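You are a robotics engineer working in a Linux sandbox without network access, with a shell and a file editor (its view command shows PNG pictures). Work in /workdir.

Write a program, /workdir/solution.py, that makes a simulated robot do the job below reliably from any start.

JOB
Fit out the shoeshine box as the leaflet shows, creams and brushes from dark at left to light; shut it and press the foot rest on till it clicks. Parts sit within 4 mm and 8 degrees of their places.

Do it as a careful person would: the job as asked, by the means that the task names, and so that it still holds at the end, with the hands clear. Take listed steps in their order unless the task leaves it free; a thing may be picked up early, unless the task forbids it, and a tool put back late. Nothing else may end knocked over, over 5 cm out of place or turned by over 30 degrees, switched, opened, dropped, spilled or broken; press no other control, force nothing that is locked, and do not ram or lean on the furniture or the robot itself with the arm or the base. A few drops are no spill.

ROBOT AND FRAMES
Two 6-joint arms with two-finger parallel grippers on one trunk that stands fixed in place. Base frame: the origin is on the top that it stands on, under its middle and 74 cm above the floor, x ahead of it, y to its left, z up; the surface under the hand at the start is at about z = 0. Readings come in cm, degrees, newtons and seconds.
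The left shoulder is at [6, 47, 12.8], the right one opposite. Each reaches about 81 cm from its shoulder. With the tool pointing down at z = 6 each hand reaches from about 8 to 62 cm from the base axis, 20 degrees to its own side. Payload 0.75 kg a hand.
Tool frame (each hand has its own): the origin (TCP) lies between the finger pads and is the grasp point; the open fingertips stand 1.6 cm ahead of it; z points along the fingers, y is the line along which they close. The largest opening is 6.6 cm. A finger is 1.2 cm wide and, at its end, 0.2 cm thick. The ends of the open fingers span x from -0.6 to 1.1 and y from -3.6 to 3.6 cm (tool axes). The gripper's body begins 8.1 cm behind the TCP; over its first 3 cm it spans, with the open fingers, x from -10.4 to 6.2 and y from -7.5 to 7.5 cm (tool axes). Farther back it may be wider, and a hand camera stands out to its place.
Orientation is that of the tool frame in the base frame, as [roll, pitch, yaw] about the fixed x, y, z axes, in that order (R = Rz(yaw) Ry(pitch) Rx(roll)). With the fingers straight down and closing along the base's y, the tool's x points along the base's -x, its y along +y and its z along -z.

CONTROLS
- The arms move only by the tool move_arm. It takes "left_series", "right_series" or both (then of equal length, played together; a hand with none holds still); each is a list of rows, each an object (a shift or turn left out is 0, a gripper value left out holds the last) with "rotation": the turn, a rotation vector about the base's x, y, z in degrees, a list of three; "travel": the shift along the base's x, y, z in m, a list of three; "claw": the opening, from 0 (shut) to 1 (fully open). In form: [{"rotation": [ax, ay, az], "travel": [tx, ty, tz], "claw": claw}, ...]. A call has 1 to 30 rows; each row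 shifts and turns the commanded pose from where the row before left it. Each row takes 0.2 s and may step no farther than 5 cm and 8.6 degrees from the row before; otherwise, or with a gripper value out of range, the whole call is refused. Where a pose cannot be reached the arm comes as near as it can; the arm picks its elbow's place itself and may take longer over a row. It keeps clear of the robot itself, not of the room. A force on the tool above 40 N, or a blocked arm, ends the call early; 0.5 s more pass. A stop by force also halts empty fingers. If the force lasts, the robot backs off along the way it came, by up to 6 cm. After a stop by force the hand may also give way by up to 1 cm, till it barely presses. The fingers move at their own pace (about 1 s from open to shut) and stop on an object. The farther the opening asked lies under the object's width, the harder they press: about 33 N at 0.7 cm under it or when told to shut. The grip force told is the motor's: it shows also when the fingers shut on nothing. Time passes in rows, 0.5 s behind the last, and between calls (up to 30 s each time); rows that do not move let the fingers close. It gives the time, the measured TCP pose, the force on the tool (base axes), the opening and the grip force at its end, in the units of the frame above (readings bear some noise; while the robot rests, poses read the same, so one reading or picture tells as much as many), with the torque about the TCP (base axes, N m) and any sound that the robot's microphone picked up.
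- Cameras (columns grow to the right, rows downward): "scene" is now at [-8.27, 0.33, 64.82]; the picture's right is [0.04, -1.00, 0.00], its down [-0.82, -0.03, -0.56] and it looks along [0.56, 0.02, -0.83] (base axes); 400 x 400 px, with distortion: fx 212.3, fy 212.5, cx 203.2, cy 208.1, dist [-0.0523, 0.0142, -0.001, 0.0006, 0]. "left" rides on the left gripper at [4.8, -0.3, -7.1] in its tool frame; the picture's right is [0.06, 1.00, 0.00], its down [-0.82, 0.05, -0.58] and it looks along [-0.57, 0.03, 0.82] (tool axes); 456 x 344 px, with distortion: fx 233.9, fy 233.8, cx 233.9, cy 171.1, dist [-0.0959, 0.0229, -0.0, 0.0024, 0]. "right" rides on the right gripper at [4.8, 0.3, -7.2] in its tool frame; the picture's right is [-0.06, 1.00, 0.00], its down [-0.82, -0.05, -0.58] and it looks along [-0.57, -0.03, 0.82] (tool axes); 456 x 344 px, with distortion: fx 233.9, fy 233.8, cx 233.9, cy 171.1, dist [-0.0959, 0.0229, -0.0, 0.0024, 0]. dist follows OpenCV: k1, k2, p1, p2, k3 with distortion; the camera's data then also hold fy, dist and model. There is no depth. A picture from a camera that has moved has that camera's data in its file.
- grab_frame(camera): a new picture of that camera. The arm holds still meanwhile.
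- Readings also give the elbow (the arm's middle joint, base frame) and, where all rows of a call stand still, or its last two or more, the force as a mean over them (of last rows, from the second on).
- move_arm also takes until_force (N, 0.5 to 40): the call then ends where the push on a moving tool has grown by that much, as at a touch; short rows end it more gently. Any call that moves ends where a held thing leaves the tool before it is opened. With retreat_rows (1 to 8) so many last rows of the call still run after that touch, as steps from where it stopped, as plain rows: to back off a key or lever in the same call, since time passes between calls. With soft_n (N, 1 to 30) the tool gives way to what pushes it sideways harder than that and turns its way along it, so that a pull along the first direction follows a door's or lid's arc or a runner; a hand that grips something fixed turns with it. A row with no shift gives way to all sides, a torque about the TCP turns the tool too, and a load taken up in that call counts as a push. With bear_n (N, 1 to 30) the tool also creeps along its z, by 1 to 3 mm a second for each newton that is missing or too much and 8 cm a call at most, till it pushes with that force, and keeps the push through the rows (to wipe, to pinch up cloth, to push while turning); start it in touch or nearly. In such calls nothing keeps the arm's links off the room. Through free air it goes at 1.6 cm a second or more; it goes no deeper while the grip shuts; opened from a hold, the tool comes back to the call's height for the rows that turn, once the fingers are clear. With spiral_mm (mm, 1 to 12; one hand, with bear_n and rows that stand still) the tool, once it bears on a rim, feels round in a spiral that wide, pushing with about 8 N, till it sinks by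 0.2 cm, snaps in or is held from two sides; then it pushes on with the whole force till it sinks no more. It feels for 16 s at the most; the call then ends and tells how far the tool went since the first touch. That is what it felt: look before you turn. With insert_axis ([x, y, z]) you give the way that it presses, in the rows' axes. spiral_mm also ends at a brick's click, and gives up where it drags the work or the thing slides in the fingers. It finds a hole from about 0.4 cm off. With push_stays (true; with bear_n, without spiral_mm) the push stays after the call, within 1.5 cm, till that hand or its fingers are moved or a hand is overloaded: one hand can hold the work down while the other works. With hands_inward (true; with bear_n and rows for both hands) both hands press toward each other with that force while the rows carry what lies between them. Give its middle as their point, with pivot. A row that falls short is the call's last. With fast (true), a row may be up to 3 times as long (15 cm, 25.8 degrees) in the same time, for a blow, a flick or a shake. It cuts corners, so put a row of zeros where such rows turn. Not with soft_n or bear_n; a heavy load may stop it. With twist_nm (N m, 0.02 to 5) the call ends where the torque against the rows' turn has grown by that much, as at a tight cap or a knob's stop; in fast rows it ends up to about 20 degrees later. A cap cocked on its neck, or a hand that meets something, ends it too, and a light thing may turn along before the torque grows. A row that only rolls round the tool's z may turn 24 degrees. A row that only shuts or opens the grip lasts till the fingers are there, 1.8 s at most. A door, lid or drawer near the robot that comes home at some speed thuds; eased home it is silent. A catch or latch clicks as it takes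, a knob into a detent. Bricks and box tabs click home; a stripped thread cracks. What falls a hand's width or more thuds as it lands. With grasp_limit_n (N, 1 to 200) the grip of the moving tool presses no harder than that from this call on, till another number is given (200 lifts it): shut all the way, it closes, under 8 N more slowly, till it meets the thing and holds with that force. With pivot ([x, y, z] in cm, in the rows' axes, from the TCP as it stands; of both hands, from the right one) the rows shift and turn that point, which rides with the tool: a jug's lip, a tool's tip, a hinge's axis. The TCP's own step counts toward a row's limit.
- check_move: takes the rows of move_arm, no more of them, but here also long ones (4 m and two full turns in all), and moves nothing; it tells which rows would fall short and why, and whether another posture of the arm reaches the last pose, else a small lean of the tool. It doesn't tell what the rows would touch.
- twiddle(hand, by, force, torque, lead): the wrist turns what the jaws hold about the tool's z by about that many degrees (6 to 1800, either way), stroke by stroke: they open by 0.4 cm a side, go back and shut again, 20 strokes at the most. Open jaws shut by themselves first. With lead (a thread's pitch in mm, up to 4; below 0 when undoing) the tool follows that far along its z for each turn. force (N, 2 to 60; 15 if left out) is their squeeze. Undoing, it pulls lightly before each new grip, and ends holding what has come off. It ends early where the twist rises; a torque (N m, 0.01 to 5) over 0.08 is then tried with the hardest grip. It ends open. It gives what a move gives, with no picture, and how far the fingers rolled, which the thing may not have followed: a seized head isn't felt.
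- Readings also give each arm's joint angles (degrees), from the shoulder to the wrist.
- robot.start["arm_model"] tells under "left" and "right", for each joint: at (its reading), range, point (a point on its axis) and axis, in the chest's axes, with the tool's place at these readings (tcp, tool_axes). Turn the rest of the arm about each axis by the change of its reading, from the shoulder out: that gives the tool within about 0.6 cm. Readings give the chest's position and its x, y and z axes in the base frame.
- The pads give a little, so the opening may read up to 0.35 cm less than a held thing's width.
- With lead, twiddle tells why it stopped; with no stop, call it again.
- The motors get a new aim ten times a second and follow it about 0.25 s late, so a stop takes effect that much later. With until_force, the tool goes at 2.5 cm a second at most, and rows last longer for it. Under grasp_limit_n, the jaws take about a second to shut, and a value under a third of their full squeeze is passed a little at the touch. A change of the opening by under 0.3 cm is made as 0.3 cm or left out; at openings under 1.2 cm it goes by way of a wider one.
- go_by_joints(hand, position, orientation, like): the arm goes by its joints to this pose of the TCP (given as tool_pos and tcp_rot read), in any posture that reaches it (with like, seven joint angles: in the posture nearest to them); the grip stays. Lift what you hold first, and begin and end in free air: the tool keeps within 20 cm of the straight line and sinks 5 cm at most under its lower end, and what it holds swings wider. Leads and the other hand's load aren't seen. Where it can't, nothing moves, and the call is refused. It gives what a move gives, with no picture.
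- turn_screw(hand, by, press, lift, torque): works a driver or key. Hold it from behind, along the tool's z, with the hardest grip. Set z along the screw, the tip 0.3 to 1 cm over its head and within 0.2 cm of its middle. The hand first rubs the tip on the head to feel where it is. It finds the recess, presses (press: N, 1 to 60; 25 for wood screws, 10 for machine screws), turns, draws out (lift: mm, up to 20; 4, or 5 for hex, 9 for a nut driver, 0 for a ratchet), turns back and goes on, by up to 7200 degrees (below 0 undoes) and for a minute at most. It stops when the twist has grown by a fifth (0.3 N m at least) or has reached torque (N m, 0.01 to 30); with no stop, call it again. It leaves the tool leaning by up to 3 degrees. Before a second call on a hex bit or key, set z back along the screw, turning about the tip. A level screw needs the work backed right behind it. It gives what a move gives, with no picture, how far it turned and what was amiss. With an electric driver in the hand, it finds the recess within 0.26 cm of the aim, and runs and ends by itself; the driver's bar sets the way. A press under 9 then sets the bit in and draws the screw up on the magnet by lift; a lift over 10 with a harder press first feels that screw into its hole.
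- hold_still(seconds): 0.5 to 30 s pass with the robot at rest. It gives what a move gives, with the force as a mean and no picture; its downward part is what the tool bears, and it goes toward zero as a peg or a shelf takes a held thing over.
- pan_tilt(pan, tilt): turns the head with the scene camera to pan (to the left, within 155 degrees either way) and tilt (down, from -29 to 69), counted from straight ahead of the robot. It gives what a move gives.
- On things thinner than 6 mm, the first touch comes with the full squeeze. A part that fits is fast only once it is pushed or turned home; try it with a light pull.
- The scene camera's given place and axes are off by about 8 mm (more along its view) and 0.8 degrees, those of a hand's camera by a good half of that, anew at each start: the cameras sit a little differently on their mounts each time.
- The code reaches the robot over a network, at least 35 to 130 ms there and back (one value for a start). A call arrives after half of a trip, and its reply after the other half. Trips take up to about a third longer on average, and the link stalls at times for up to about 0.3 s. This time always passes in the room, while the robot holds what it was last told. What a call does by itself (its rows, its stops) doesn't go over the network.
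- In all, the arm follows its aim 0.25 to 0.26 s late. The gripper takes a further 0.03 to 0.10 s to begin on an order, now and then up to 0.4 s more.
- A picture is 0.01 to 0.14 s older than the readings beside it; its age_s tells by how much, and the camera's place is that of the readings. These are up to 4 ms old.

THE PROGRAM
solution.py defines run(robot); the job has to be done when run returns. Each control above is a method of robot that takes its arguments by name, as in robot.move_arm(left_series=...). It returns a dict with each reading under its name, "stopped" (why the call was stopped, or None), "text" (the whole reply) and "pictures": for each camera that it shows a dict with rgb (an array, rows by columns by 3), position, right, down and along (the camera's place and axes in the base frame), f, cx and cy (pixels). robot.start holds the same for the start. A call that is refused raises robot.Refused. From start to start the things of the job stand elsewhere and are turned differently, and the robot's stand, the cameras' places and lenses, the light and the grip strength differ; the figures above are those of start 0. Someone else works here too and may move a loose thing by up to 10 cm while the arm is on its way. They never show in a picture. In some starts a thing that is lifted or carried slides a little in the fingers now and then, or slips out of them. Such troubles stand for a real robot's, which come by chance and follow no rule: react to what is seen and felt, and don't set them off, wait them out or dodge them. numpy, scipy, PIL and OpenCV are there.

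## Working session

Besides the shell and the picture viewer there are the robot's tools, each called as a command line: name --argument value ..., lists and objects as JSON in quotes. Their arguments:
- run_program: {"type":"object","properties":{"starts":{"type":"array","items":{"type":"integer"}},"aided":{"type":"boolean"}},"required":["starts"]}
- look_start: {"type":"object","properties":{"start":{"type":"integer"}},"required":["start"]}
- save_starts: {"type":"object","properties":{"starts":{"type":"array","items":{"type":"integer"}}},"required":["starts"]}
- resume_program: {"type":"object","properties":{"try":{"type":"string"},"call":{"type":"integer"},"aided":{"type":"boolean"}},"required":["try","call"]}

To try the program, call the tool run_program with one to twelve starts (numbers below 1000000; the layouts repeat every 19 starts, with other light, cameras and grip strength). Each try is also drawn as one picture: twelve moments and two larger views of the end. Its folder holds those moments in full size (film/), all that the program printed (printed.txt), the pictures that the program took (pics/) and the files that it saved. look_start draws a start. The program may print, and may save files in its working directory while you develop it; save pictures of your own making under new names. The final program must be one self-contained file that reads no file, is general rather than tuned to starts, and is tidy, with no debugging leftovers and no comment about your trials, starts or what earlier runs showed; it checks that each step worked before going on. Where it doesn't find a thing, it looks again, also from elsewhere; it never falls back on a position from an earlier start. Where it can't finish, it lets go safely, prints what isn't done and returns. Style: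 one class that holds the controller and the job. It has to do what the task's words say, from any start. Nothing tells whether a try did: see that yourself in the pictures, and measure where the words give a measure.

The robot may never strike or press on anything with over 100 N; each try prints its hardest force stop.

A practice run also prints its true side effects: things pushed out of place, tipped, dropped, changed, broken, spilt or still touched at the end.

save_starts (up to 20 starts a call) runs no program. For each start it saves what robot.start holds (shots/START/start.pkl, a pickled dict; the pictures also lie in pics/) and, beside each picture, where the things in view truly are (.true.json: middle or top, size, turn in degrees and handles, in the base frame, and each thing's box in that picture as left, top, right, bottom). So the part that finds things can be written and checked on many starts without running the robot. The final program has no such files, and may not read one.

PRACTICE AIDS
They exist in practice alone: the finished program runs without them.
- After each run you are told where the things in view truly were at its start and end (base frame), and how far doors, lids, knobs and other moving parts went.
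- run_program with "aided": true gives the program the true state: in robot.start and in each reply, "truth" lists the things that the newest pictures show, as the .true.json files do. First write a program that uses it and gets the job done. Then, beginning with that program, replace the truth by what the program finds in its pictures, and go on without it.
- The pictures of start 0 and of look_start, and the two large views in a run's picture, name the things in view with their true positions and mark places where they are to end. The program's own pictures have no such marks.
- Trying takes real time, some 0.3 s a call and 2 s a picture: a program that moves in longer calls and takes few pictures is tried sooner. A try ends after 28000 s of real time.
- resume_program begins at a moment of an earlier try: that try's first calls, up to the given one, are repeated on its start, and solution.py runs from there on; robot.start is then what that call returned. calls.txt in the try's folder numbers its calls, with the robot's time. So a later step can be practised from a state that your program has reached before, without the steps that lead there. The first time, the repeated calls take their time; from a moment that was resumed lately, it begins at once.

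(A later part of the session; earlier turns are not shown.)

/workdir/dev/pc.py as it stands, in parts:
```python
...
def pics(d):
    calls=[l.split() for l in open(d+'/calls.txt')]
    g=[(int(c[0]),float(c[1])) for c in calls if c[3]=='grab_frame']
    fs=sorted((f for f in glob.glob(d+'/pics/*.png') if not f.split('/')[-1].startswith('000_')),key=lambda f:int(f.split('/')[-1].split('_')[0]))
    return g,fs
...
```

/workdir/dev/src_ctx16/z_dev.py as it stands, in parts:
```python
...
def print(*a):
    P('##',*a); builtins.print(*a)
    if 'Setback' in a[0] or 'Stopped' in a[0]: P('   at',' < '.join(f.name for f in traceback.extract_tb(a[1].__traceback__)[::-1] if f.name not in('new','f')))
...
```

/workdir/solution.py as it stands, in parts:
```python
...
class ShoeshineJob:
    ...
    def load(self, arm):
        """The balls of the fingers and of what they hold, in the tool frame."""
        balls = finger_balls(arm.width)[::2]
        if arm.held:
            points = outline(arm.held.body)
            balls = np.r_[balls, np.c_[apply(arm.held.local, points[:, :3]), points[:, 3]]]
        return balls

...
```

run_program --starts '[122,123,124,125,126,127,128,129,130,131,132,133]'

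```text
start 122: the program ran to its end; ended at 1454 s after 802 calls; force stops 0; side effects: none; picture: runs/039_start122/film.png
truly, at the start (base frame, cm): long divider middle [63.0, -1.0, 2.9], turned 90.0 degrees; short divider middle [39.0, 21.0, 2.9], turned 90.0 degrees; short divider middle [39.0, 26.0, 2.9], turned 90.0 degrees; short divider middle [39.0, 31.0, 2.9], turned 90.0 degrees; black shoe cream middle [49.0, 30.5, 3.5], turned 90.0 degrees; brown shoe cream middle [49.0, 38.5, 3.5], turned 90.0 degrees; white shoe cream middle [49.0, 22.5, 3.5], turned 90.0 degrees; black shine brush middle [63.2, 37.5, 2.6], turned 90.0 degrees; cream shine brush middle [56.0, 37.5, 2.6], turned 90.0 degrees; round dauber middle [56.5, 21.0, 5.5], turned 90.0 degrees; round dauber middle [56.5, 27.0, 5.5], turned 90.0 degrees; shoe horn middle [39.0, 39.0, 6.2], turned 90.0 degrees; shoeshine lid middle [50.5, -29.8, 3.7], turned 180.0 degrees; foot rest middle [63.3, 23.1, 2.3], turned 90.0 degrees; shoeshine box middle [47.0, -0.2, 4.6], turned 90.0 degrees; shoeshine box leaflet middle [20.9, 13.5, 13.3], turned 92.0 degrees
truly, at the end (base frame, cm): round dauber middle [50.2, 14.5, 6.3], turned 58.0 degrees; round dauber middle [43.7, 14.4, 6.3], turned 95.0 degrees; shoe horn middle [47.1, -15.3, 7.0], turned 90.0 degrees; shoeshine lid middle [47.1, -0.4, 10.4], turned 90.0 degrees; foot rest middle [47.1, -0.3, 13.5], turned 91.0 degrees; yellow t-shirt middle [32.6, -56.4, 3.2], its own corners (two of the hem, then the upper outer ends) [[41.4, -55.6, 0.2], [34.1, -56.9, 0.1], [28.1, -46.6, 0.1], [38.5, -64.0, 0.1]], the middle of its top edge [23.9, -54.1, 0.2], 22% lying open
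Setback: the cream brush has slipped out of the fingers
Setback: the cream brush has slipped out of the fingers
Setback: the foot rest has slipped out of the fingers
Done. The worst offsets seen: 1.4 mm aside (foot rest), 0.8 mm high (long divider), 1.4 degrees (black brush)

start 123: the program ran to its end; ended at 1190 s after 681 calls; force stops 0; side effects: none; picture: runs/039_start123/film.png
truly, at the start (base frame, cm): long divider middle [63.0, -1.0, 2.9], turned 90.0 degrees; short divider middle [39.0, 21.0, 2.9], turned 90.0 degrees; short divider middle [39.0, 26.0, 2.9], turned 90.0 degrees; short divider middle [39.0, 31.0, 2.9], turned 90.0 degrees; black shoe cream middle [49.0, 30.5, 3.5], turned 90.0 degrees; brown shoe cream middle [49.0, 38.5, 3.5], turned 90.0 degrees; white shoe cream middle [49.0, 22.5, 3.5], turned 90.0 degrees; black shine brush middle [63.2, 37.5, 2.6], turned 90.0 degrees; cream shine brush middle [56.0, 37.5, 2.6], turned 90.0 degrees; round dauber middle [56.5, 21.0, 5.5], turned 90.0 degrees; round dauber middle [56.5, 27.0, 5.5], turned 90.0 degrees; shoe horn middle [39.0, 39.0, 6.2], turned 90.0 degrees; shoeshine lid middle [50.5, -29.8, 3.7], turned 180.0 degrees; foot rest middle [63.3, 23.1, 2.3], turned 90.0 degrees; shoeshine box leaflet middle [16.7, 3.8, 13.3], turned 87.0 degrees; shoeshine box middle [47.0, -0.2, 4.6], turned 90.0 degrees
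truly, at the end (base frame, cm): round dauber middle [50.2, 14.3, 6.3], turned 73.0 degrees; round dauber middle [43.9, 14.4, 6.3], turned 60.0 degrees; shoe horn middle [47.0, -15.3, 7.0], turned 90.0 degrees; shoeshine lid middle [47.0, -0.6, 10.4], turned 90.0 degrees; foot rest middle [47.0, -0.4, 13.5], turned 90.0 degrees; yellow t-shirt middle [32.6, -56.4, 3.2], its own corners (two of the hem, then the upper outer ends) [[41.4, -55.6, 0.2], [34.1, -56.9, 0.1], [28.1, -46.6, 0.1], [38.5, -64.0, 0.1]], the middle of its top edge [23.9, -54.1, 0.2], 22% lying open
Done. The worst offsets seen: 1.3 mm aside (cream brush), 0.9 mm high (long divider), 1.5 degrees (black brush)

start 124: the program ran to its end; ended at 1338 s after 738 calls; force stops 0; side effects: none; picture: runs/039_start124/film.png
truly, at the start (base frame, cm): long divider middle [63.0, -1.0, 2.9], turned 90.0 degrees; short divider middle [39.0, 21.0, 2.9], turned 90.0 degrees; short divider middle [39.0, 26.0, 2.9], turned 90.0 degrees; short divider middle [39.0, 31.0, 2.9], turned 90.0 degrees; black shoe cream middle [49.0, 30.5, 3.5], turned 90.0 degrees; brown shoe cream middle [49.0, 38.5, 3.5], turned 90.0 degrees; white shoe cream middle [49.0, 22.5, 3.5], turned 90.0 degrees; black shine brush middle [63.2, 37.5, 2.6], turned 90.0 degrees; cream shine brush middle [56.0, 37.5, 2.6], turned 90.0 degrees; round dauber middle [56.5, 21.0, 5.5], turned 90.0 degrees; round dauber middle [56.5, 27.0, 5.5], turned 90.0 degrees; shoe horn middle [39.0, 39.0, 6.2], turned 90.0 degrees; shoeshine lid middle [50.5, -29.8, 3.7], turned 180.0 degrees; foot rest middle [63.3, 23.1, 2.3], turned 90.0 degrees; shoeshine box leaflet middle [18.6, 2.8, 13.3], turned 88.0 degrees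; shoeshine box middle [47.0, -0.2, 4.6], turned 90.0 degrees
truly, at the end (base frame, cm): round dauber middle [43.8, 14.4, 6.3], turned 102.0 degrees; round dauber middle [50.3, 14.4, 6.3], turned 70.0 degrees; shoe horn middle [47.1, -15.3, 7.0], turned 90.0 degrees; shoeshine lid middle [47.0, -0.5, 10.4], turned 90.0 degrees; foot rest middle [47.0, -0.3, 13.5], turned 90.0 degrees; yellow t-shirt middle [32.6, -56.4, 3.2], its own corners (two of the hem, then the upper outer ends) [[41.4, -55.6, 0.2], [34.1, -56.9, 0.1], [28.1, -46.6, 0.1], [38.5, -64.0, 0.1]], the middle of its top edge [23.9, -54.1, 0.2], 22% lying open
Setback: not where it was: white cream
Done. The worst offsets seen: 1.9 mm aside (black brush), 0.9 mm high (short divider), 1.5 degrees (black brush)

start 125: the program ran to its end; ended at 1442 s after 757 calls; force stops 0; side effects: none; picture: runs/039_start125/film.png
truly, at the start (base frame, cm): long divider middle [63.0, -1.0, 2.9], turned 90.0 degrees; short divider middle [39.0, 21.0, 2.9], turned 90.0 degrees; short divider middle [39.0, 26.0, 2.9], turned 90.0 degrees; short divider middle [39.0, 31.0, 2.9], turned 90.0 degrees; black shoe cream middle [49.0, 30.5, 3.5], turned 90.0 degrees; brown shoe cream middle [49.0, 38.5, 3.5], turned 90.0 degrees; white shoe cream middle [49.0, 22.5, 3.5], turned 90.0 degrees; black shine brush middle [63.2, 37.5, 2.6], turned 90.0 degrees; cream shine brush middle [56.0, 37.5, 2.6], turned 90.0 degrees; round dauber middle [56.5, 21.0, 5.5], turned 90.0 degrees; round dauber middle [56.5, 27.0, 5.5], turned 90.0 degrees; shoe horn middle [39.0, 39.0, 6.2], turned 90.0 degrees; shoeshine lid middle [50.5, -29.8, 3.7], turned 180.0 degrees; foot rest middle [63.3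, 23.1, 2.3], turned 90.0 degrees; shoeshine box leaflet middle [21.3, 5.2, 13.3], turned 87.0 degrees; shoeshine box middle [47.0, -0.2, 4.6], turned 90.0 degrees
truly, at the end (base frame, cm): round dauber middle [43.7, 14.4, 6.3], turned -41.0 degrees; round dauber middle [50.1, 14.4, 6.3], turned -1.0 degrees; shoe horn middle [47.0, -15.2, 7.0], turned 90.0 degrees; shoeshine lid middle [47.0, -0.5, 10.4], turned 90.0 degrees; foot rest middle [47.0, -0.3, 13.5], turned 90.0 degrees; yellow t-shirt middle [32.6, -56.4, 3.2], its own corners (two of the hem, then the upper outer ends) [[41.4, -55.6, 0.2], [34.1, -56.9, 0.1], [28.1, -46.6, 0.1], [38.5, -64.0, 0.1]], the middle of its top edge [23.9, -54.1, 0.2], 22% lying open
Done. The worst offsets seen: 1.4 mm aside (foot rest), 0.8 mm high (long divider), 1.1 degrees (dauber)

start 126: the program ran to its end; ended at 1280 s after 718 calls; force stops 0; side effects: none; picture: runs/039_start126/film.png
truly, at the start (base frame, cm): long divider middle [63.0, -1.0, 2.9], turned 90.0 degrees; short divider middle [39.0, 21.0, 2.9], turned 90.0 degrees; short divider middle [39.0, 26.0, 2.9], turned 90.0 degrees; short divider middle [39.0, 31.0, 2.9], turned 90.0 degrees; black shoe cream middle [49.0, 30.5, 3.5], turned 90.0 degrees; brown shoe cream middle [49.0, 38.5, 3.5], turned 90.0 degrees; white shoe cream middle [49.0, 22.5, 3.5], turned 90.0 degrees; black shine brush middle [63.2, 37.5, 2.6], turned 90.0 degrees; cream shine brush middle [56.0, 37.5, 2.6], turned 90.0 degrees; round dauber middle [56.5, 21.0, 5.5], turned 90.0 degrees; round dauber middle [56.5, 27.0, 5.5], turned 90.0 degrees; shoe horn middle [39.0, 39.0, 6.2], turned 90.0 degrees; shoeshine lid middle [50.5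, -29.8, 3.7], turned 180.0 degrees; foot rest middle [63.3, 23.1, 2.3], turned 90.0 degrees; shoeshine box middle [47.0, -0.2, 4.6], turned 90.0 degrees; shoeshine box leaflet middle [19.5, 10.4, 13.3], turned 93.0 degrees
truly, at the end (base frame, cm): round dauber middle [50.2, 14.3, 6.3], turned 73.0 degrees; round dauber middle [43.9, 14.4, 6.3], turned 29.0 degrees; shoe horn middle [47.0, -15.3, 7.0], turned 91.0 degrees; shoeshine lid middle [47.1, -0.6, 10.4], turned 90.0 degrees; foot rest middle [47.1, -0.4, 13.5], turned 90.0 degrees; yellow t-shirt middle [32.6, -56.4, 3.2], its own corners (two of the hem, then the upper outer ends) [[41.4, -55.6, 0.2], [34.1, -56.9, 0.1], [28.1, -46.6, 0.1], [38.5, -64.0, 0.1]], the middle of its top edge [23.9, -54.1, 0.2], 22% lying open
Setback: the lid has slipped out of the fingers
Done. The worst offsets seen: 1.4 mm aside (black cream), 1.0 mm high (long divider), 1.1 degrees (black brush)

start 127: the program ran to its end; ended at 1318 s after 713 calls; force stops 0; side effects: none; picture: runs/039_start127/film.png
truly, at the start (base frame, cm): long divider middle [63.0, -1.0, 2.9], turned 90.0 degrees; short divider middle [39.0, 21.0, 2.9], turned 90.0 degrees; short divider middle [39.0, 26.0, 2.9], turned 90.0 degrees; short divider middle [39.0, 31.0, 2.9], turned 90.0 degrees; black shoe cream middle [49.0, 30.5, 3.5], turned 90.0 degrees; brown shoe cream middle [49.0, 38.5, 3.5], turned 90.0 degrees; white shoe cream middle [49.0, 22.5, 3.5], turned 90.0 degrees; black shine brush middle [63.2, 37.5, 2.6], turned 90.0 degrees; cream shine brush middle [56.0, 37.5, 2.6], turned 90.0 degrees; round dauber middle [56.5, 21.0, 5.5], turned 90.0 degrees; round dauber middle [56.5, 27.0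, 5.5], turned 90.0 degrees; shoe horn middle [39.0, 39.0, 6.2], turned 90.0 degrees; shoeshine lid middle [50.5, -29.8, 3.7], turned 180.0 degrees; foot rest middle [63.3, 23.1, 2.3], turned 90.0 degrees; shoeshine box leaflet middle [18.8, 13.2, 13.3], turned 86.0 degrees; shoeshine box middle [47.0, -0.2, 4.6], turned 90.0 degrees
truly, at the end (base frame, cm): round dauber middle [50.2, 14.5, 6.3], turned 100.0 degrees; round dauber middle [43.8, 14.4, 6.3], turned 0.0 degrees; shoe horn middle [47.1, -15.2, 7.0], turned 90.0 degrees; shoeshine lid middle [47.0, -0.6, 10.4], turned 90.0 degrees; foot rest middle [47.0, -0.4, 13.5], turned 90.0 degrees; yellow t-shirt middle [32.6, -56.4, 3.2], its own corners (two of the hem, then the upper outer ends) [[41.4, -55.6, 0.2], [34.1, -56.9, 0.1], [28.1, -46.6, 0.1], [38.5, -64.0, 0.1]], the middle of its top edge [23.9, -54.1, 0.2], 22% lying open
Setback: the fingers do not get around the short divider
Done. The worst offsets seen: 3.3 mm aside (cream brush), 0.8 mm high (short divider), 1.0 degrees (short divider)

start 128: the program ran to its end; ended at 1181 s after 678 calls; force stops 0; side effects: none; picture: runs/039_start128/film.png
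truly, at the start (base frame, cm): long divider middle [63.0, -1.0, 2.9], turned 90.0 degrees; short divider middle [39.0, 21.0, 2.9], turned 90.0 degrees; short divider middle [39.0, 26.0, 2.9], turned 90.0 degrees; short divider middle [39.0, 31.0, 2.9], turned 90.0 degrees; black shoe cream middle [49.0, 30.5, 3.5], turned 90.0 degrees; brown shoe cream middle [49.0, 38.5, 3.5], turned 90.0 degrees; white shoe cream middle [49.0, 22.5, 3.5], turned 90.0 degrees; black shine brush middle [63.2, 37.5, 2.6], turned 90.0 degrees; cream shine brush middle [56.0, 37.5, 2.6], turned 90.0 degrees; round dauber middle [56.5, 21.0, 5.5], turned 90.0 degrees; round dauber middle [56.5, 27.0, 5.5], turned 90.0 degrees; shoe horn middle [39.0, 39.0, 6.2], turned 90.0 degrees; shoeshine lid middle [50.5, -29.8, 3.7], turned 180.0 degrees; foot rest middle [63.3, 23.1, 2.3], turned 90.0 degrees; shoeshine box leaflet middle [20.3, 1.9, 13.3], turned 86.0 degrees; shoeshine box middle [47.0, -0.2, 4.6], turned 90.0 degrees
truly, at the end (base frame, cm): round dauber middle [43.8, 14.4, 6.3], turned 79.0 degrees; round dauber middle [50.1, 14.4, 6.3], turned 78.0 degrees; shoe horn middle [47.0, -15.3, 7.0], turned 91.0 degrees; shoeshine lid middle [47.1, -0.5, 10.4], turned 90.0 degrees; foot rest middle [47.1, -0.4, 13.5], turned 90.0 degrees; yellow t-shirt middle [32.6, -56.4, 3.2], its own corners (two of the hem, then the upper outer ends) [[41.4, -55.6, 0.2], [34.1, -56.9, 0.1], [28.1, -46.6, 0.1], [38.5, -64.0, 0.1]], the middle of its top edge [23.9, -54.1, 0.2], 22% lying open
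Done. The worst offsets seen: 1.5 mm aside (cream brush), 0.8 mm high (long divider), 1.0 degrees (cream brush)

start 129: the program ran to its end; ended at 1182 s after 690 calls; force stops 0; side effects: none; picture: runs/039_start129/film.png
truly, at the start (base frame, cm): long divider middle [63.0, -1.0, 2.9], turned 90.0 degrees; short divider middle [39.0, 21.0, 2.9], turned 90.0 degrees; short divider middle [39.0, 26.0, 2.9], turned 90.0 degrees; short divider middle [39.0, 31.0, 2.9], turned 90.0 degrees; black shoe cream middle [49.0, 30.5, 3.5], turned 90.0 degrees; brown shoe cream middle [49.0, 38.5, 3.5], turned 90.0 degrees; white shoe cream middle [49.0, 22.5, 3.5], turned 90.0 degrees; black shine brush middle [63.2, 37.5, 2.6], turned 90.0 degrees; cream shine brush middle [56.0, 37.5, 2.6], turned 90.0 degrees; round dauber middle [56.5, 21.0, 5.5], turned 90.0 degrees; round dauber middle [56.5, 27.0, 5.5], turned 90.0 degrees; shoe horn middle [39.0, 39.0, 6.2], turned 90.0 degrees; shoeshine lid middle [50.5, -29.8, 3.7], turned 180.0 degrees; foot rest middle [63.3, 23.1, 2.3], turned 90.0 degrees; shoeshine box leaflet middle [21.6, -6.9, 13.3], turned 93.0 degrees; shoeshine box middle [47.0, -0.2, 4.6], turned 90.0 degrees
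truly, at the end (base frame, cm): round dauber middle [43.8, 14.4, 6.3], turned 100.0 degrees; round dauber middle [50.1, 14.4, 6.3], turned 35.0 degrees; shoe horn middle [47.1, -15.3, 7.0], turned 90.0 degrees; shoeshine lid middle [46.9, -0.6, 10.4], turned 90.0 degrees; foot rest middle [46.9, -0.5, 13.5], turned 90.0 degrees; yellow t-shirt middle [32.6, -56.4, 3.2], its own corners (two of the hem, then the upper outer ends) [[41.4, -55.6, 0.2], [34.1, -56.9, 0.1], [28.1, -46.6, 0.1], [38.5, -64.0, 0.1]], the middle of its top edge [23.9, -54.1, 0.2], 22% lying open
Done. The worst offsets seen: 1.7 mm aside (black brush), 0.8 mm high (long divider), 1.6 degrees (dauber)

start 130: the program ran to its end; ended at 1477 s after 788 calls; force stops 0; side effects: none; picture: runs/039_start130/film.png
truly, at the start (base frame, cm): long divider middle [63.0, -1.0, 2.9], turned 90.0 degrees; short divider middle [39.0, 21.0, 2.9], turned 90.0 degrees; short divider middle [39.0, 26.0, 2.9], turned 90.0 degrees; short divider middle [39.0, 31.0, 2.9], turned 90.0 degrees; black shoe cream middle [49.0, 30.5, 3.5], turned 90.0 degrees; brown shoe cream middle [49.0, 38.5, 3.5], turned 90.0 degrees; white shoe cream middle [49.0, 22.5, 3.5], turned 90.0 degrees; black shine brush middle [63.2, 37.5, 2.6], turned 90.0 degrees; cream shine brush middle [56.0, 37.5, 2.6], turned 90.0 degrees; round dauber middle [56.5, 21.0, 5.5], turned 90.0 degrees; round dauber middle [56.5, 27.0, 5.5], turned 90.0 degrees; shoe horn middle [39.0, 39.0, 6.2], turned 90.0 degrees; shoeshine lid middle [50.5, -29.8, 3.7], turned 180.0 degrees; foot rest middle [63.3, 23.1, 2.3], turned 90.0 degrees; shoeshine box leaflet middle [20.3, 1.3, 13.3], turned 86.0 degrees;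 shoeshine box middle [47.0, -0.2, 4.6], turned 90.0 degrees
truly, at the end (base frame, cm): round dauber middle [43.9, 14.5, 6.3], turned -20.0 degrees; round dauber middle [50.3, 14.4, 6.3], turned 44.0 degrees; shoe horn middle [47.0, -15.2, 7.0], turned 90.0 degrees; shoeshine lid middle [47.0, -0.4, 10.4], turned 90.0 degrees; foot rest middle [47.0, -0.3, 13.5], turned 89.0 degrees; yellow t-shirt middle [32.6, -56.4, 3.2], its own corners (two of the hem, then the upper outer ends) [[41.4, -55.6, 0.2], [34.1, -56.9, 0.1], [28.1, -46.6, 0.1], [38.5, -64.0, 0.1]], the middle of its top edge [23.9, -54.1, 0.2], 22% lying open
Setback: not where it was: white cream
Setback: the cream brush has slipped out of the fingers
Done. The worst offsets seen: 2.9 mm aside (black brush), 1.1 mm high (long divider), 1.2 degrees (dauber)

start 131: the program ran to its end; ended at 1235 s after 696 calls; force stops 0; side effects: none; picture: runs/039_start131/film.png
truly, at the start (base frame, cm): long divider middle [63.0, -1.0, 2.9], turned 90.0 degrees; short divider middle [39.0, 21.0, 2.9], turned 90.0 degrees; short divider middle [39.0, 26.0, 2.9], turned 90.0 degrees; short divider middle [39.0, 31.0, 2.9], turned 90.0 degrees; black shoe cream middle [49.0, 30.5, 3.5], turned 90.0 degrees; brown shoe cream middle [49.0, 38.5, 3.5], turned 90.0 degrees; white shoe cream middle [49.0, 22.5, 3.5], turned 90.0 degrees; black shine brush middle [63.2, 37.5, 2.6], turned 90.0 degrees; cream shine brush middle [56.0, 37.5, 2.6], turned 90.0 degrees; round dauber middle [56.5, 21.0, 5.5], turned 90.0 degrees; round dauber middle [56.5, 27.0, 5.5], turned 90.0 degrees; shoe horn middle [39.0, 39.0, 6.2], turned 90.0 degrees; shoeshine lid middle [50.5, -29.8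, 3.7], turned 180.0 degrees; foot rest middle [63.3, 23.1, 2.3], turned 90.0 degrees; shoeshine box leaflet middle [19.0, -3.5, 13.3], turned 89.0 degrees; shoeshine box middle [47.0, -0.2, 4.6], turned 90.0 degrees
truly, at the end (base frame, cm): round dauber middle [43.8, 14.4, 6.3], turned 128.0 degrees; round dauber middle [50.1, 14.4, 6.3], turned -11.0 degrees; shoe horn middle [47.0, -15.3, 7.0], turned 92.0 degrees; shoeshine lid middle [46.9, -0.6, 10.4], turned 90.0 degrees; foot rest middle [46.9, -0.4, 13.5], turned 90.0 degrees; yellow t-shirt middle [32.6, -56.4, 3.2], its own corners (two of the hem, then the upper outer ends) [[41.4, -55.6, 0.2], [34.1, -56.9, 0.1], [28.1, -46.6, 0.1], [38.5, -64.0, 0.1]], the middle of its top edge [23.9, -54.1, 0.2], 22% lying open
Setback: not where it was: brown cream
Done. The worst offsets seen: 2.4 mm aside (cream brush), 1.0 mm high (long divider), 0.9 degrees (dauber)

start 132: the program ran to its end; ended at 1435 s after 763 calls; force stops 0; side effects: none; picture: runs/039_start132/film.png
truly, at the start (base frame, cm): long divider middle [63.0, -1.0, 2.9], turned 90.0 degrees; short divider middle [39.0, 21.0, 2.9], turned 90.0 degrees; short divider middle [39.0, 26.0, 2.9], turned 90.0 degrees; short divider middle [39.0, 31.0, 2.9], turned 90.0 degrees; black shoe cream middle [49.0, 30.5, 3.5], turned 90.0 degrees; brown shoe cream middle [49.0, 38.5, 3.5], turned 90.0 degrees; white shoe cream middle [49.0, 22.5, 3.5], turned 90.0 degrees; black shine brush middle [63.2, 37.5, 2.6], turned 90.0 degrees; cream shine brush middle [56.0, 37.5, 2.6], turned 90.0 degrees; round dauber middle [56.5, 21.0, 5.5], turned 90.0 degrees; round dauber middle [56.5, 27.0, 5.5], turned 90.0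 degrees; shoe horn middle [39.0, 39.0, 6.2], turned 90.0 degrees; shoeshine lid middle [50.5, -29.8, 3.7], turned 180.0 degrees; foot rest middle [63.3, 23.1, 2.3], turned 90.0 degrees; shoeshine box leaflet middle [19.8, 6.4, 13.3], turned 89.0 degrees; shoeshine box middle [47.0, -0.2, 4.6], turned 90.0 degrees
truly, at the end (base frame, cm): round dauber middle [43.8, 14.3, 6.3], turned 84.0 degrees; round dauber middle [50.2, 14.4, 6.3], turned -2.0 degrees; shoe horn middle [47.2, -15.4, 7.0], turned 91.0 degrees; shoeshine lid middle [47.0, -0.6, 10.4], turned 90.0 degrees; foot rest middle [47.0, -0.5, 13.5], turned 90.0 degrees; yellow t-shirt middle [32.6, -56.4, 3.2], its own corners (two of the hem, then the upper outer ends) [[41.4, -55.6, 0.2], [34.1, -56.9, 0.1], [28.1, -46.6, 0.1], [38.5, -64.0, 0.1]], the middle of its top edge [23.9, -54.1, 0.2], 22% lying open
Setback: the black cream has slipped out of the fingers
Done. The worst offsets seen: 1.8 mm aside (cream brush), 1.3 mm high (long divider), 1.5 degrees (cream brush)

start 133: the program ran to its end; ended at 1231 s after 694 calls; force stops 0; side effects: none; picture: runs/039_start133/film.png
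truly, at the start (base frame, cm): long divider middle [63.0, -1.0, 2.9], turned 90.0 degrees; short divider middle [39.0, 21.0, 2.9], turned 90.0 degrees; short divider middle [39.0, 26.0, 2.9], turned 90.0 degrees; short divider middle [39.0, 31.0, 2.9], turned 90.0 degrees; black shoe cream middle [49.0, 30.5, 3.5], turned 90.0 degrees; brown shoe cream middle [49.0, 38.5, 3.5], turned 90.0 degrees; white shoe cream middle [49.0, 22.5, 3.5], turned 90.0 degrees; black shine brush middle [63.2, 37.5, 2.6], turned 90.0 degrees; cream shine brush middle [56.0, 37.5, 2.6], turned 90.0 degrees; round dauber middle [56.5, 21.0, 5.5], turned 90.0 degrees; round dauber middle [56.5, 27.0, 5.5], turned 90.0 degrees; shoe horn middle [39.0, 39.0, 6.2], turned 90.0 degrees; shoeshine lid middle [50.5, -29.8, 3.7], turned 180.0 degrees; foot rest middle [63.3, 23.1, 2.3], turned 90.0 degrees; shoeshine box leaflet middle [19.7, 5.7, 13.3], turned 84.0 degrees; shoeshine box middle [47.0, -0.2, 4.6], turned 90.0 degrees
truly, at the end (base frame, cm): round dauber middle [43.8, 14.4, 6.3], turned 70.0 degrees; round dauber middle [50.2, 14.4, 6.3], turned 27.0 degrees; shoe horn middle [47.1, -15.3, 7.0], turned 90.0 degrees; shoeshine lid middle [46.9, -0.6, 10.4], turned 90.0 degrees; foot rest middle [46.9, -0.4, 13.5], turned 90.0 degrees; yellow t-shirt middle [32.6, -56.4, 3.2], its own corners (two of the hem, then the upper outer ends) [[41.4, -55.6, 0.2], [34.1, -56.9, 0.1], [28.1, -46.6, 0.1], [38.5, -64.0, 0.1]], the middle of its top edge [23.9, -54.1, 0.2], 22% lying open
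Done. The worst offsets seen: 1.7 mm aside (brown cream), 0.9 mm high (long divider), 2.4 degrees (cream brush)
```

```bash
cd /workdir && cmp solution.py dev/clean_v3.py && cmp solution.py runs/039_start133/solution.py && echo same; cat dev/stub.py; sed -n 1,6p runs/039_start127/calls.txt | cut -c1-200
```

```text
same
def run(robot):
    robot.grab_frame(camera="scene")
1 2.0 s move_arm
2 5.1 s move_arm
3 7.3 s move_arm
4 10.8 s move_arm
5 11.6 s go_by_joints
6 12.5 s go_by_joints
```

View /workdir/runs/039_start122/film.png

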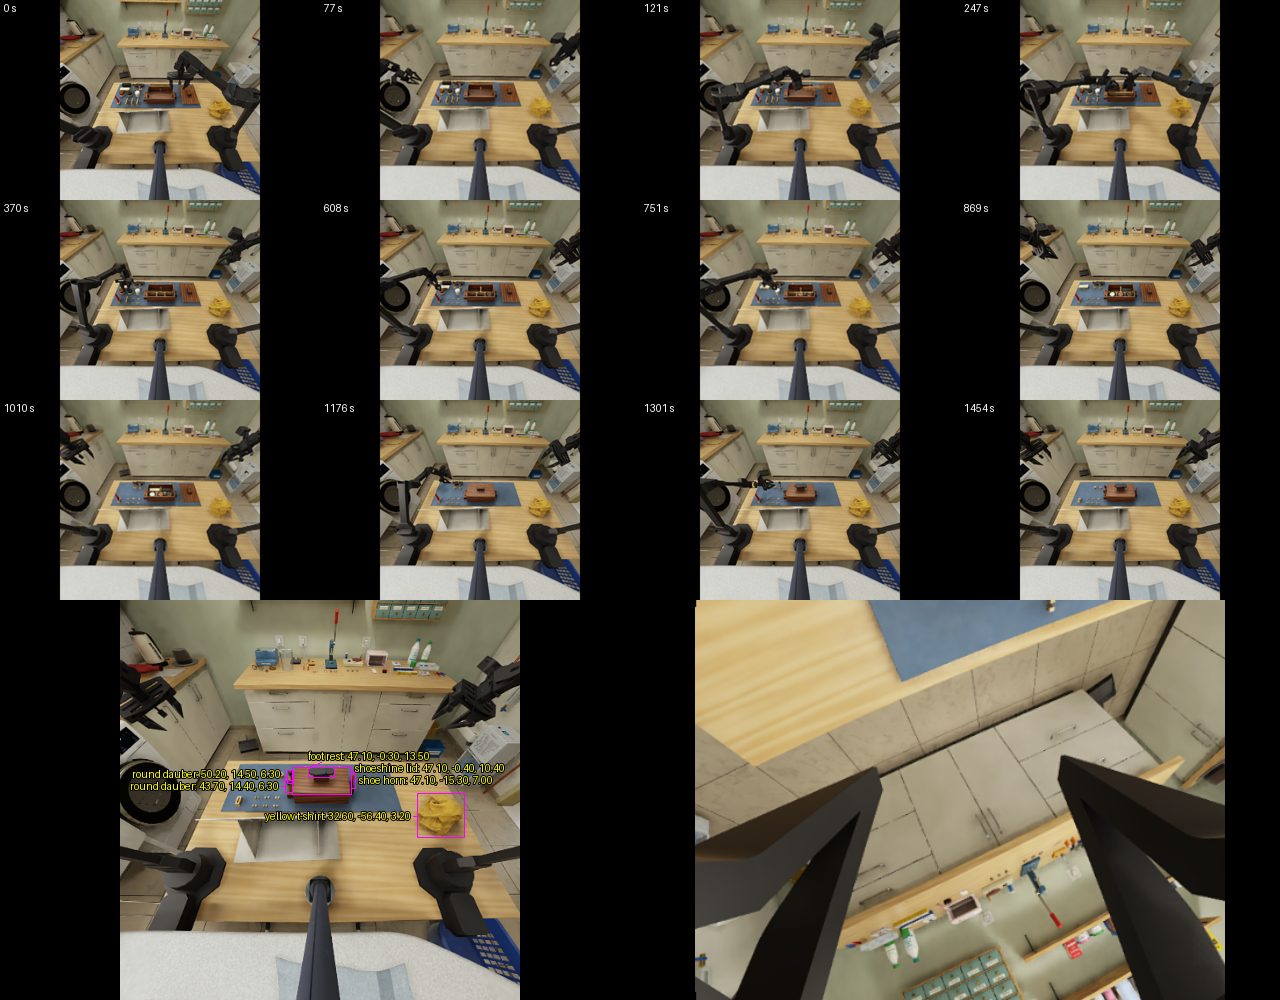

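```bash
cd /workdir && cat dev/pc.py; ls runs/039_start127/pics | tail -4; cat runs/039_start127/pics/$(ls runs/039_start127/pics | grep json | tail -1) | head -c 600; echo; awk '{print $4}' runs/039_start127/calls.txt | sort | uniq -c; sed -n 1,200p src/f_job.py | grep -n "def " ; grep -n "def inspect" -A42 src/*.py | cut -d- -f3- | head -90
```

```text
# pictures of a try by call number: pc.py RUNDIR CALL,CALL [crop]
import sys,glob
from PIL import Image
def pics(d):
    calls=[l.split() for l in open(d+'/calls.txt')]
    g=[(int(c[0]),float(c[1])) for c in calls if c[3]=='grab_frame']
    fs=sorted((f for f in glob.glob(d+'/pics/*.png') if not f.split('/')[-1].startswith('000_')),key=lambda f:int(f.split('/')[-1].split('_')[0]))
    return g,fs
if __name__=='__main__':
    g,fs=pics(sys.argv[1]); print(len(g),len(fs))
    m={n:f for (n,t),f in zip(g,fs)}
    sel=[m[int(n)] for n in sys.argv[2].split(',')]; print(sel)
    im=Image.new('RGB',(912*min(2,len(sel)),688*((len(sel)+1)//2)))
    for i,f in enumerate(sel): im.paste(Image.open(f).resize((912,688),Image.LANCZOS),(i%2*912,i//2*688))
    im.save('pics/m.png')
762_left.json
762_left.png
764_left.json
764_left.png
{"position": [43.76, 24.65, 26.74], "right": [-0.7591, 0.4458, -0.4743], "down": [0.5964, 0.7683, -0.2326], "along": [0.2607, -0.4595, -0.8491], "f": 233.9, "cx": 233.9, "cy": 171.1, "fy": 233.8, "dist": [-0.0959, 0.0229, -0.0, 0.0024, 0], "model": "radial", "age_s": 0.046}
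      2 go_by_joints
    263 grab_frame
    447 move_arm
      1 pan_tilt
19:def sag(arm, q):
25:def tool_reading(reply, name):
30:def arm_at_start(start, name):
41:def foot_corners(body):
45:def has_slid(thing, planned, slack=1.0):
49:def in_hand(thing, slide, swing, rock=0.0):
61:    def __init__(self, robot):
73:    def clear_filter(self):
84:    def extend(self, covariance):
89:    def add_node(self, parent, local, covariance, **fields):
95:    def add_thing(self, kind, body, local, covariance):
104:    def forget(self, thing):
112:    def thing(self, kind):
118:    def missing(self):
121:    def in_doubt(self):
126:    def offsets(self, arm, q):
129:    def refresh(self, arm):
137:    def note(self, arm, tool):
144:    def is_arm(self, node):
147:    def place_of(self, node):
152:    def slopes(self, node):
160:    def relative_slopes(self, node, other):
163:    def reset(self, thing, parent, local, covariance):
168:    def loosen(self, thing, covariance):
171:    def update(self, H, root, u, information):
181:    def bodies(self, *without):
184:    def arm_bodies(self, arm, grown=0.0):
189:    def robot_in_view(self, eye):
193:    def scenery(self, eye, *without):
197:    def stray(self, thing):
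src/h_skill.py:479:    def inspect(self, steps):
        """Look the parts of some steps over once more; a step whose part has shifted is taken up again."""
        parts, box = [thing for thing in self.things if thing.step in steps], self.place_of(self.thing("box"))
        for thing in parts:
            self.unsettle(thing, home=True)
        for side in (-7, 7):
            self.go_and_see(apply(box, np.array([0, side, 4]))[0])
        self.done -= {thing.step for thing in parts if self.misplacement(thing) > 1.2}

    def do_step(self, step):
        thing = self.part_at(step)
        if thing is None:
            held = [arm.held for arm in self.arms if arm.held]
            thing = held[0] if held else self.fetch(step)
            self.deliver(thing, step)
        self.see_home(thing)
        self.done.add(step)
        if self.inspections and self.done >= set(self.inspections[0]):
            self.inspect(self.inspections.pop(0))

    def recover(self):
        """Get the hands clear and find out where things are."""
        if len(self.things) == 1:
            self.raise_arms()
        for arm in sorted(self.arms, key=lambda each: each.held is not None):
            self.draw_back(arm)
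        for arm in sorted(self.arms, key=lambda each: each.held is not None):
            self.park(arm)
        if not self.surveyed:
            return self.survey()
        for thing in self.things[1:]:
            if thing.step is None:
                self.loosen(thing, 0.1 * self.stray(thing))
        if self.reached_for:
            self.forget(self.reached_for)
            self.reached_for = None
        self.look(self.head)
        self.take_stock()

    def work(self):
        in_order = False
        while len(self.done) < len(STEPS):
            try:
```

```bash
cd /workdir && cat > dev/lidcall.py <<'EOF'
# lidcall.py RUNDIRS: the call of the head picture taken just before the lid is first gripped
import sys,json
sys.path.insert(0,'/workdir/dev')
from pc import pics
for d in sys.argv[1:]:
    g,fs=pics(d); cams=[f.split('_')[-1][:-4] for f in fs]; js=[json.load(open(f[:-4]+'.json')) for f in fs]
    out=[]
    for i in range(len(fs)-2):
        if g[i][0]>350 and cams[i:i+3]==['scene','right','right'] and js[i+2]['position'][1]<-18:
            out.append((g[i][0],js[i+2]['position']))
    print(d,len(g)==len(fs),out[:2])
EOF
python3 dev/lidcall.py runs/039_start1*; cp dev/stub.py solution.py
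```

```text
runs/039_start122 True [(551, [41.12, -30.15, 11.21]), (567, [31.67, -35.16, 25.21])]
runs/039_start123 True [(445, [39.72, -29.77, 5.67]), (459, [45.93, -47.98, 24.77])]
runs/039_start124 True [(508, [39.96, -28.88, 5.76]), (522, [25.37, -25.0, 24.65])]
runs/039_start125 True [(517, [40.92, -28.5, 10.93]), (531, [28.5, -22.84, 24.68])]
runs/039_start126 True [(474, [41.02, -29.41, 11.23]), (484, [56.12, -40.93, 29.71])]
runs/039_start127 True [(483, [40.86, -29.03, 11.51]), (496, [36.75, -46.05, 25.08])]
runs/039_start128 True [(455, [40.84, -29.86, 11.09]), (469, [28.81, -30.07, 25.07])]
runs/039_start129 True [(459, [41.22, -29.68, 11.04]), (473, [29.63, -25.71, 25.59])]
runs/039_start130 True [(554, [39.55, -29.07, 5.71]), (567, [27.92, -27.75, 25.09])]
runs/039_start131 True [(464, [39.78, -29.72, 6.04]), (477, [26.25, -21.4, 23.49])]
runs/039_start132 True [(530, [41.45, -29.86, 11.14]), (544, [37.84, -48.22, 24.74])]
runs/039_start133 True [(457, [41.14, -29.28, 11.25]), (471, [54.73, -45.28, 24.87])]
```

resume_program --try "runs/039_start127" --call 483

```text
start 127: the program ran to its end; ended at 895 s after 1 calls; force stops 0; side effects: none; picture: runs/040_start127/film.png
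truly, at the start (base frame, cm): long divider middle [63.0, -1.0, 2.9], turned 90.0 degrees; short divider middle [39.0, 21.0, 2.9], turned 90.0 degrees; short divider middle [39.0, 26.0, 2.9], turned 90.0 degrees; short divider middle [39.0, 31.0, 2.9], turned 90.0 degrees; black shoe cream middle [49.0, 30.5, 3.5], turned 90.0 degrees; brown shoe cream middle [49.0, 38.5, 3.5], turned 90.0 degrees; white shoe cream middle [49.0, 22.5, 3.5], turned 90.0 degrees; black shine brush middle [63.2, 37.5, 2.6], turned 90.0 degrees; cream shine brush middle [56.0, 37.5, 2.6], turned 90.0 degrees; round dauber middle [56.5, 21.0, 5.5], turned 90.0 degrees; round dauber middle [56.5, 27.0, 5.5], turned 90.0 degrees; shoe horn middle [39.0, 39.0, 6.2], turned 90.0 degrees; shoeshine lid middle [50.5, -29.8, 3.7], turned 180.0 degrees; foot rest middle [63.3, 23.1, 2.3], turned 90.0 degrees; shoeshine box leaflet middle [18.8, 13.2, 13.3], turned 86.0 degrees; shoeshine box middle [47.0, -0.2, 4.6], turned 90.0 degrees
truly, at the end (base frame, cm): long divider middle [47.0, -0.4, 3.7], turned 90.0 degrees; short divider middle [43.1, -4.5, 3.7], turned 90.0 degrees; short divider middle [43.1, 3.5, 3.7], turned 90.0 degrees; short divider middle [50.9, -0.5, 3.7], turned 90.0 degrees; black shoe cream middle [43.1, -8.6, 4.3], turned 154.0 degrees; brown shoe cream middle [43.2, -0.4, 4.3], turned -16.0 degrees; white shoe cream middle [43.1, 7.6, 4.3], turned 147.0 degrees; black shine brush middle [51.0, -6.6, 3.4], turned 90.0 degrees; cream shine brush middle [51.2, 5.7, 3.4], turned 90.0 degrees; round dauber middle [56.5, 21.0, 5.5], turned 90.0 degrees; round dauber middle [56.5, 27.0, 5.5], turned 90.0 degrees; shoe horn middle [39.0, 39.0, 6.2], turned 90.0 degrees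; shoeshine lid middle [50.5, -29.8, 3.7], turned 180.0 degrees; foot rest middle [63.3, 23.1, 2.3], turned 90.0 degrees; shoeshine box middle [47.0, -0.2, 4.6], turned 90.0 degrees; yellow t-shirt middle [32.6, -56.4, 3.2], its own corners (two of the hem, then the upper outer ends) [[41.4, -55.6, 0.2], [34.1, -56.9, 0.1], [28.1, -46.6, 0.1], [38.5, -64.0, 0.1]], the middle of its top edge [23.9, -54.1, 0.2], 22% lying open
```

resume_program --try "runs/039_start130" --call 554

```text
start 130: the program ran to its end; ended at 1066 s after 1 calls; force stops 0; side effects: none; picture: runs/041_start130/film.png
truly, at the start (base frame, cm): long divider middle [63.0, -1.0, 2.9], turned 90.0 degrees; short divider middle [39.0, 21.0, 2.9], turned 90.0 degrees; short divider middle [39.0, 26.0, 2.9], turned 90.0 degrees; short divider middle [39.0, 31.0, 2.9], turned 90.0 degrees; black shoe cream middle [49.0, 30.5, 3.5], turned 90.0 degrees; brown shoe cream middle [49.0, 38.5, 3.5], turned 90.0 degrees; white shoe cream middle [49.0, 22.5, 3.5], turned 90.0 degrees; black shine brush middle [63.2, 37.5, 2.6], turned 90.0 degrees; cream shine brush middle [56.0, 37.5, 2.6], turned 90.0 degrees; round dauber middle [56.5, 21.0, 5.5], turned 90.0 degrees; round dauber middle [56.5, 27.0, 5.5], turned 90.0 degrees; shoe horn middle [39.0, 39.0, 6.2], turned 90.0 degrees; shoeshine lid middle [50.5, -29.8, 3.7], turned 180.0 degrees; foot rest middle [63.3, 23.1, 2.3], turned 90.0 degrees; shoeshine box leaflet middle [20.3, 1.3, 13.3], turned 86.0 degrees; shoeshine box middle [47.0, -0.2, 4.6], turned 90.0 degrees
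truly, at the end (base frame, cm): long divider middle [47.0, -0.5, 3.7], turned 90.0 degrees; short divider middle [43.1, 3.5, 3.7], turned 90.0 degrees; short divider middle [50.9, -0.5, 3.7], turned 90.0 degrees; black shoe cream middle [43.2, -8.4, 4.3], turned -162.0 degrees; brown shoe cream middle [43.3, -0.4, 4.3], turned -110.0 degrees; white shoe cream middle [43.1, 7.6, 4.3], turned 109.0 degrees; black shine brush middle [50.8, -6.4, 3.4], turned 90.0 degrees; cream shine brush middle [51.0, 5.8, 3.4], turned 91.0 degrees; round dauber middle [56.5, 21.0, 5.5], turned 90.0 degrees; round dauber middle [56.5, 27.0, 5.5], turned 90.0 degrees; shoe horn middle [39.0, 39.0, 6.2], turned 90.0 degrees; shoeshine lid middle [50.5, -29.8, 3.7], turned 180.0 degrees; foot rest middle [63.3, 23.1, 2.3], turned 90.0 degrees; yellow t-shirt middle [32.6, -56.4, 3.2], its own corners (two of the hem, then the upper outer ends) [[41.4, -55.6, 0.2], [34.1, -56.9, 0.1], [28.1, -46.6, 0.1], [38.5, -64.0, 0.1]], the middle of its top edge [23.9, -54.1, 0.2], 22% lying open; shoeshine box middle [47.0, -0.2, 4.6], turned 90.0 degrees; blue work board middle [50.5, 4.0, 1.6], turned 90.0 degrees
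```

resume_program --try "runs/039_start122" --call 551

```text
start 122: the program ran to its end; ended at 1013 s after 1 calls; force stops 0; side effects: none; picture: runs/042_start122/film.png
truly, at the start (base frame, cm): long divider middle [63.0, -1.0, 2.9], turned 90.0 degrees; short divider middle [39.0, 21.0, 2.9], turned 90.0 degrees; short divider middle [39.0, 26.0, 2.9], turned 90.0 degrees; short divider middle [39.0, 31.0, 2.9], turned 90.0 degrees; black shoe cream middle [49.0, 30.5, 3.5], turned 90.0 degrees; brown shoe cream middle [49.0, 38.5, 3.5], turned 90.0 degrees; white shoe cream middle [49.0, 22.5, 3.5], turned 90.0 degrees; black shine brush middle [63.2, 37.5, 2.6], turned 90.0 degrees; cream shine brush middle [56.0, 37.5, 2.6], turned 90.0 degrees; round dauber middle [56.5, 21.0, 5.5], turned 90.0 degrees; round dauber middle [56.5, 27.0, 5.5], turned 90.0 degrees; shoe horn middle [39.0, 39.0, 6.2], turned 90.0 degrees; shoeshine lid middle [50.5, -29.8, 3.7], turned 180.0 degrees; foot rest middle [63.3, 23.1, 2.3], turned 90.0 degrees; shoeshine box middle [47.0, -0.2, 4.6], turned 90.0 degrees; shoeshine box leaflet middle [20.9, 13.5, 13.3], turned 92.0 degrees
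truly, at the end (base frame, cm): long divider middle [47.0, -0.5, 3.7], turned 90.0 degrees; black shoe cream middle [43.2, -8.5, 4.3], turned -171.0 degrees; brown shoe cream middle [43.2, -0.5, 4.3], turned -97.0 degrees; white shoe cream middle [43.1, 7.4, 4.3], turned 153.0 degrees; black shine brush middle [51.0, -6.6, 3.4], turned 89.0 degrees; cream shine brush middle [51.0, 5.7, 3.4], turned 90.0 degrees; round dauber middle [56.5, 21.0, 5.5], turned 90.0 degrees; round dauber middle [56.5, 27.0, 5.5], turned 90.0 degrees; shoe horn middle [39.0, 39.0, 6.2], turned 90.0 degrees; shoeshine lid middle [50.5, -29.8, 3.7], turned 180.0 degrees; foot rest middle [63.3, 23.1, 2.3], turned 90.0 degrees; yellow t-shirt middle [32.6, -56.4, 3.2], its own corners (two of the hem, then the upper outer ends) [[41.4, -55.6, 0.2], [34.1, -56.9, 0.1], [28.1, -46.6, 0.1], [38.5, -64.0, 0.1]], the middle of its top edge [23.9, -54.1, 0.2], 22% lying open; shoeshine box middle [47.0, -0.2, 4.6], turned 90.0 degrees; blue work board middle [50.5, 4.0, 1.6], turned 90.0 degrees
```

resume_program --try "runs/039_start123" --call 445

```text
start 123: the program ran to its end; ended at 775 s after 1 calls; force stops 0; side effects: none; picture: runs/043_start123/film.png
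truly, at the start (base frame, cm): long divider middle [63.0, -1.0, 2.9], turned 90.0 degrees; short divider middle [39.0, 21.0, 2.9], turned 90.0 degrees; short divider middle [39.0, 26.0, 2.9], turned 90.0 degrees; short divider middle [39.0, 31.0, 2.9], turned 90.0 degrees; black shoe cream middle [49.0, 30.5, 3.5], turned 90.0 degrees; brown shoe cream middle [49.0, 38.5, 3.5], turned 90.0 degrees; white shoe cream middle [49.0, 22.5, 3.5], turned 90.0 degrees; black shine brush middle [63.2, 37.5, 2.6], turned 90.0 degrees; cream shine brush middle [56.0, 37.5, 2.6], turned 90.0 degrees; round dauber middle [56.5, 21.0, 5.5], turned 90.0 degrees; round dauber middle [56.5, 27.0, 5.5], turned 90.0 degrees; shoe horn middle [39.0, 39.0, 6.2], turned 90.0 degrees; shoeshine lid middle [50.5, -29.8, 3.7], turned 180.0 degrees; foot rest middle [63.3, 23.1, 2.3], turned 90.0 degrees; shoeshine box leaflet middle [16.7, 3.8, 13.3], turned 87.0 degrees; shoeshine box middle [47.0, -0.2, 4.6], turned 90.0 degrees
truly, at the end (base frame, cm): long divider middle [46.9, -0.5, 3.7], turned 90.0 degrees; short divider middle [43.1, 3.5, 3.7], turned 90.0 degrees; short divider middle [43.1, -4.5, 3.7], turned 90.0 degrees; short divider middle [50.9, -0.6, 3.7], turned 90.0 degrees; black shoe cream middle [43.1, -8.6, 4.3], turned -130.0 degrees; brown shoe cream middle [43.0, -0.5, 4.3], turned -163.0 degrees; white shoe cream middle [43.0, 7.4, 4.3], turned -141.0 degrees; black shine brush middle [50.9, -6.5, 3.4], turned 89.0 degrees; cream shine brush middle [50.8, 5.6, 3.4], turned 90.0 degrees; round dauber middle [56.5, 21.0, 5.5], turned 90.0 degrees; round dauber middle [56.5, 27.0, 5.5], turned 90.0 degrees; shoe horn middle [39.0, 39.0, 6.2], turned 90.0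 degrees; shoeshine lid middle [50.5, -29.8, 3.7], turned 180.0 degrees; foot rest middle [63.3, 23.1, 2.3], turned 90.0 degrees; yellow t-shirt middle [32.6, -56.4, 3.2], its own corners (two of the hem, then the upper outer ends) [[41.4, -55.6, 0.2], [34.1, -56.9, 0.1], [28.1, -46.6, 0.1], [38.5, -64.0, 0.1]], the middle of its top edge [23.9, -54.1, 0.2], 22% lying open; shoeshine box middle [47.0, -0.2, 4.6], turned 90.0 degrees
```

resume_program --try "runs/039_start124" --call 508

```text
start 124: the program ran to its end; ended at 931 s after 1 calls; force stops 0; side effects: none; picture: runs/044_start124/film.png
truly, at the start (base frame, cm): long divider middle [63.0, -1.0, 2.9], turned 90.0 degrees; short divider middle [39.0, 21.0, 2.9], turned 90.0 degrees; short divider middle [39.0, 26.0, 2.9], turned 90.0 degrees; short divider middle [39.0, 31.0, 2.9], turned 90.0 degrees; black shoe cream middle [49.0, 30.5, 3.5], turned 90.0 degrees; brown shoe cream middle [49.0, 38.5, 3.5], turned 90.0 degrees; white shoe cream middle [49.0, 22.5, 3.5], turned 90.0 degrees; black shine brush middle [63.2, 37.5, 2.6], turned 90.0 degrees; cream shine brush middle [56.0, 37.5, 2.6], turned 90.0 degrees; round dauber middle [56.5, 21.0, 5.5], turned 90.0 degrees; round dauber middle [56.5, 27.0, 5.5], turned 90.0 degrees; shoe horn middle [39.0, 39.0, 6.2], turned 90.0 degrees; shoeshine lid middle [50.5, -29.8, 3.7], turned 180.0 degrees; foot rest middle [63.3, 23.1, 2.3], turned 90.0 degrees; shoeshine box leaflet middle [18.6, 2.8, 13.3], turned 88.0 degrees; shoeshine box middle [47.0, -0.2, 4.6], turned 90.0 degrees
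truly, at the end (base frame, cm): long divider middle [47.0, -0.5, 3.7], turned 90.0 degrees; short divider middle [43.1, 3.4, 3.7], turned 90.0 degrees; short divider middle [51.0, -0.5, 3.7], turned 90.0 degrees; short divider middle [43.2, -4.5, 3.7], turned -90.0 degrees; black shoe cream middle [43.2, -8.5, 4.3], turned -16.0 degrees; brown shoe cream middle [43.3, -0.5, 4.3], turned 69.0 degrees; white shoe cream middle [43.2, 7.3, 4.3], turned 133.0 degrees; black shine brush middle [50.8, -6.6, 3.4], turned 89.0 degrees; cream shine brush middle [51.0, 5.6, 3.4], turned 90.0 degrees; round dauber middle [56.5, 21.0, 5.5], turned 90.0 degrees; round dauber middle [56.5, 27.0, 5.5], turned 90.0 degrees; shoe horn middle [39.0, 39.0, 6.2], turned 90.0 degrees; shoeshine lid middle [50.5, -29.8, 3.7], turned 180.0 degrees; foot rest middle [63.3, 23.1, 2.3], turned 90.0 degrees; yellow t-shirt middle [32.6, -56.4, 3.2], its own corners (two of the hem, then the upper outer ends) [[41.4, -55.6, 0.2], [34.1, -56.9, 0.1], [28.1, -46.6, 0.1], [38.5, -64.0, 0.1]], the middle of its top edge [23.9, -54.1, 0.2], 22% lying open; shoeshine box middle [47.0, -0.2, 4.6], turned 90.0 degrees
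```

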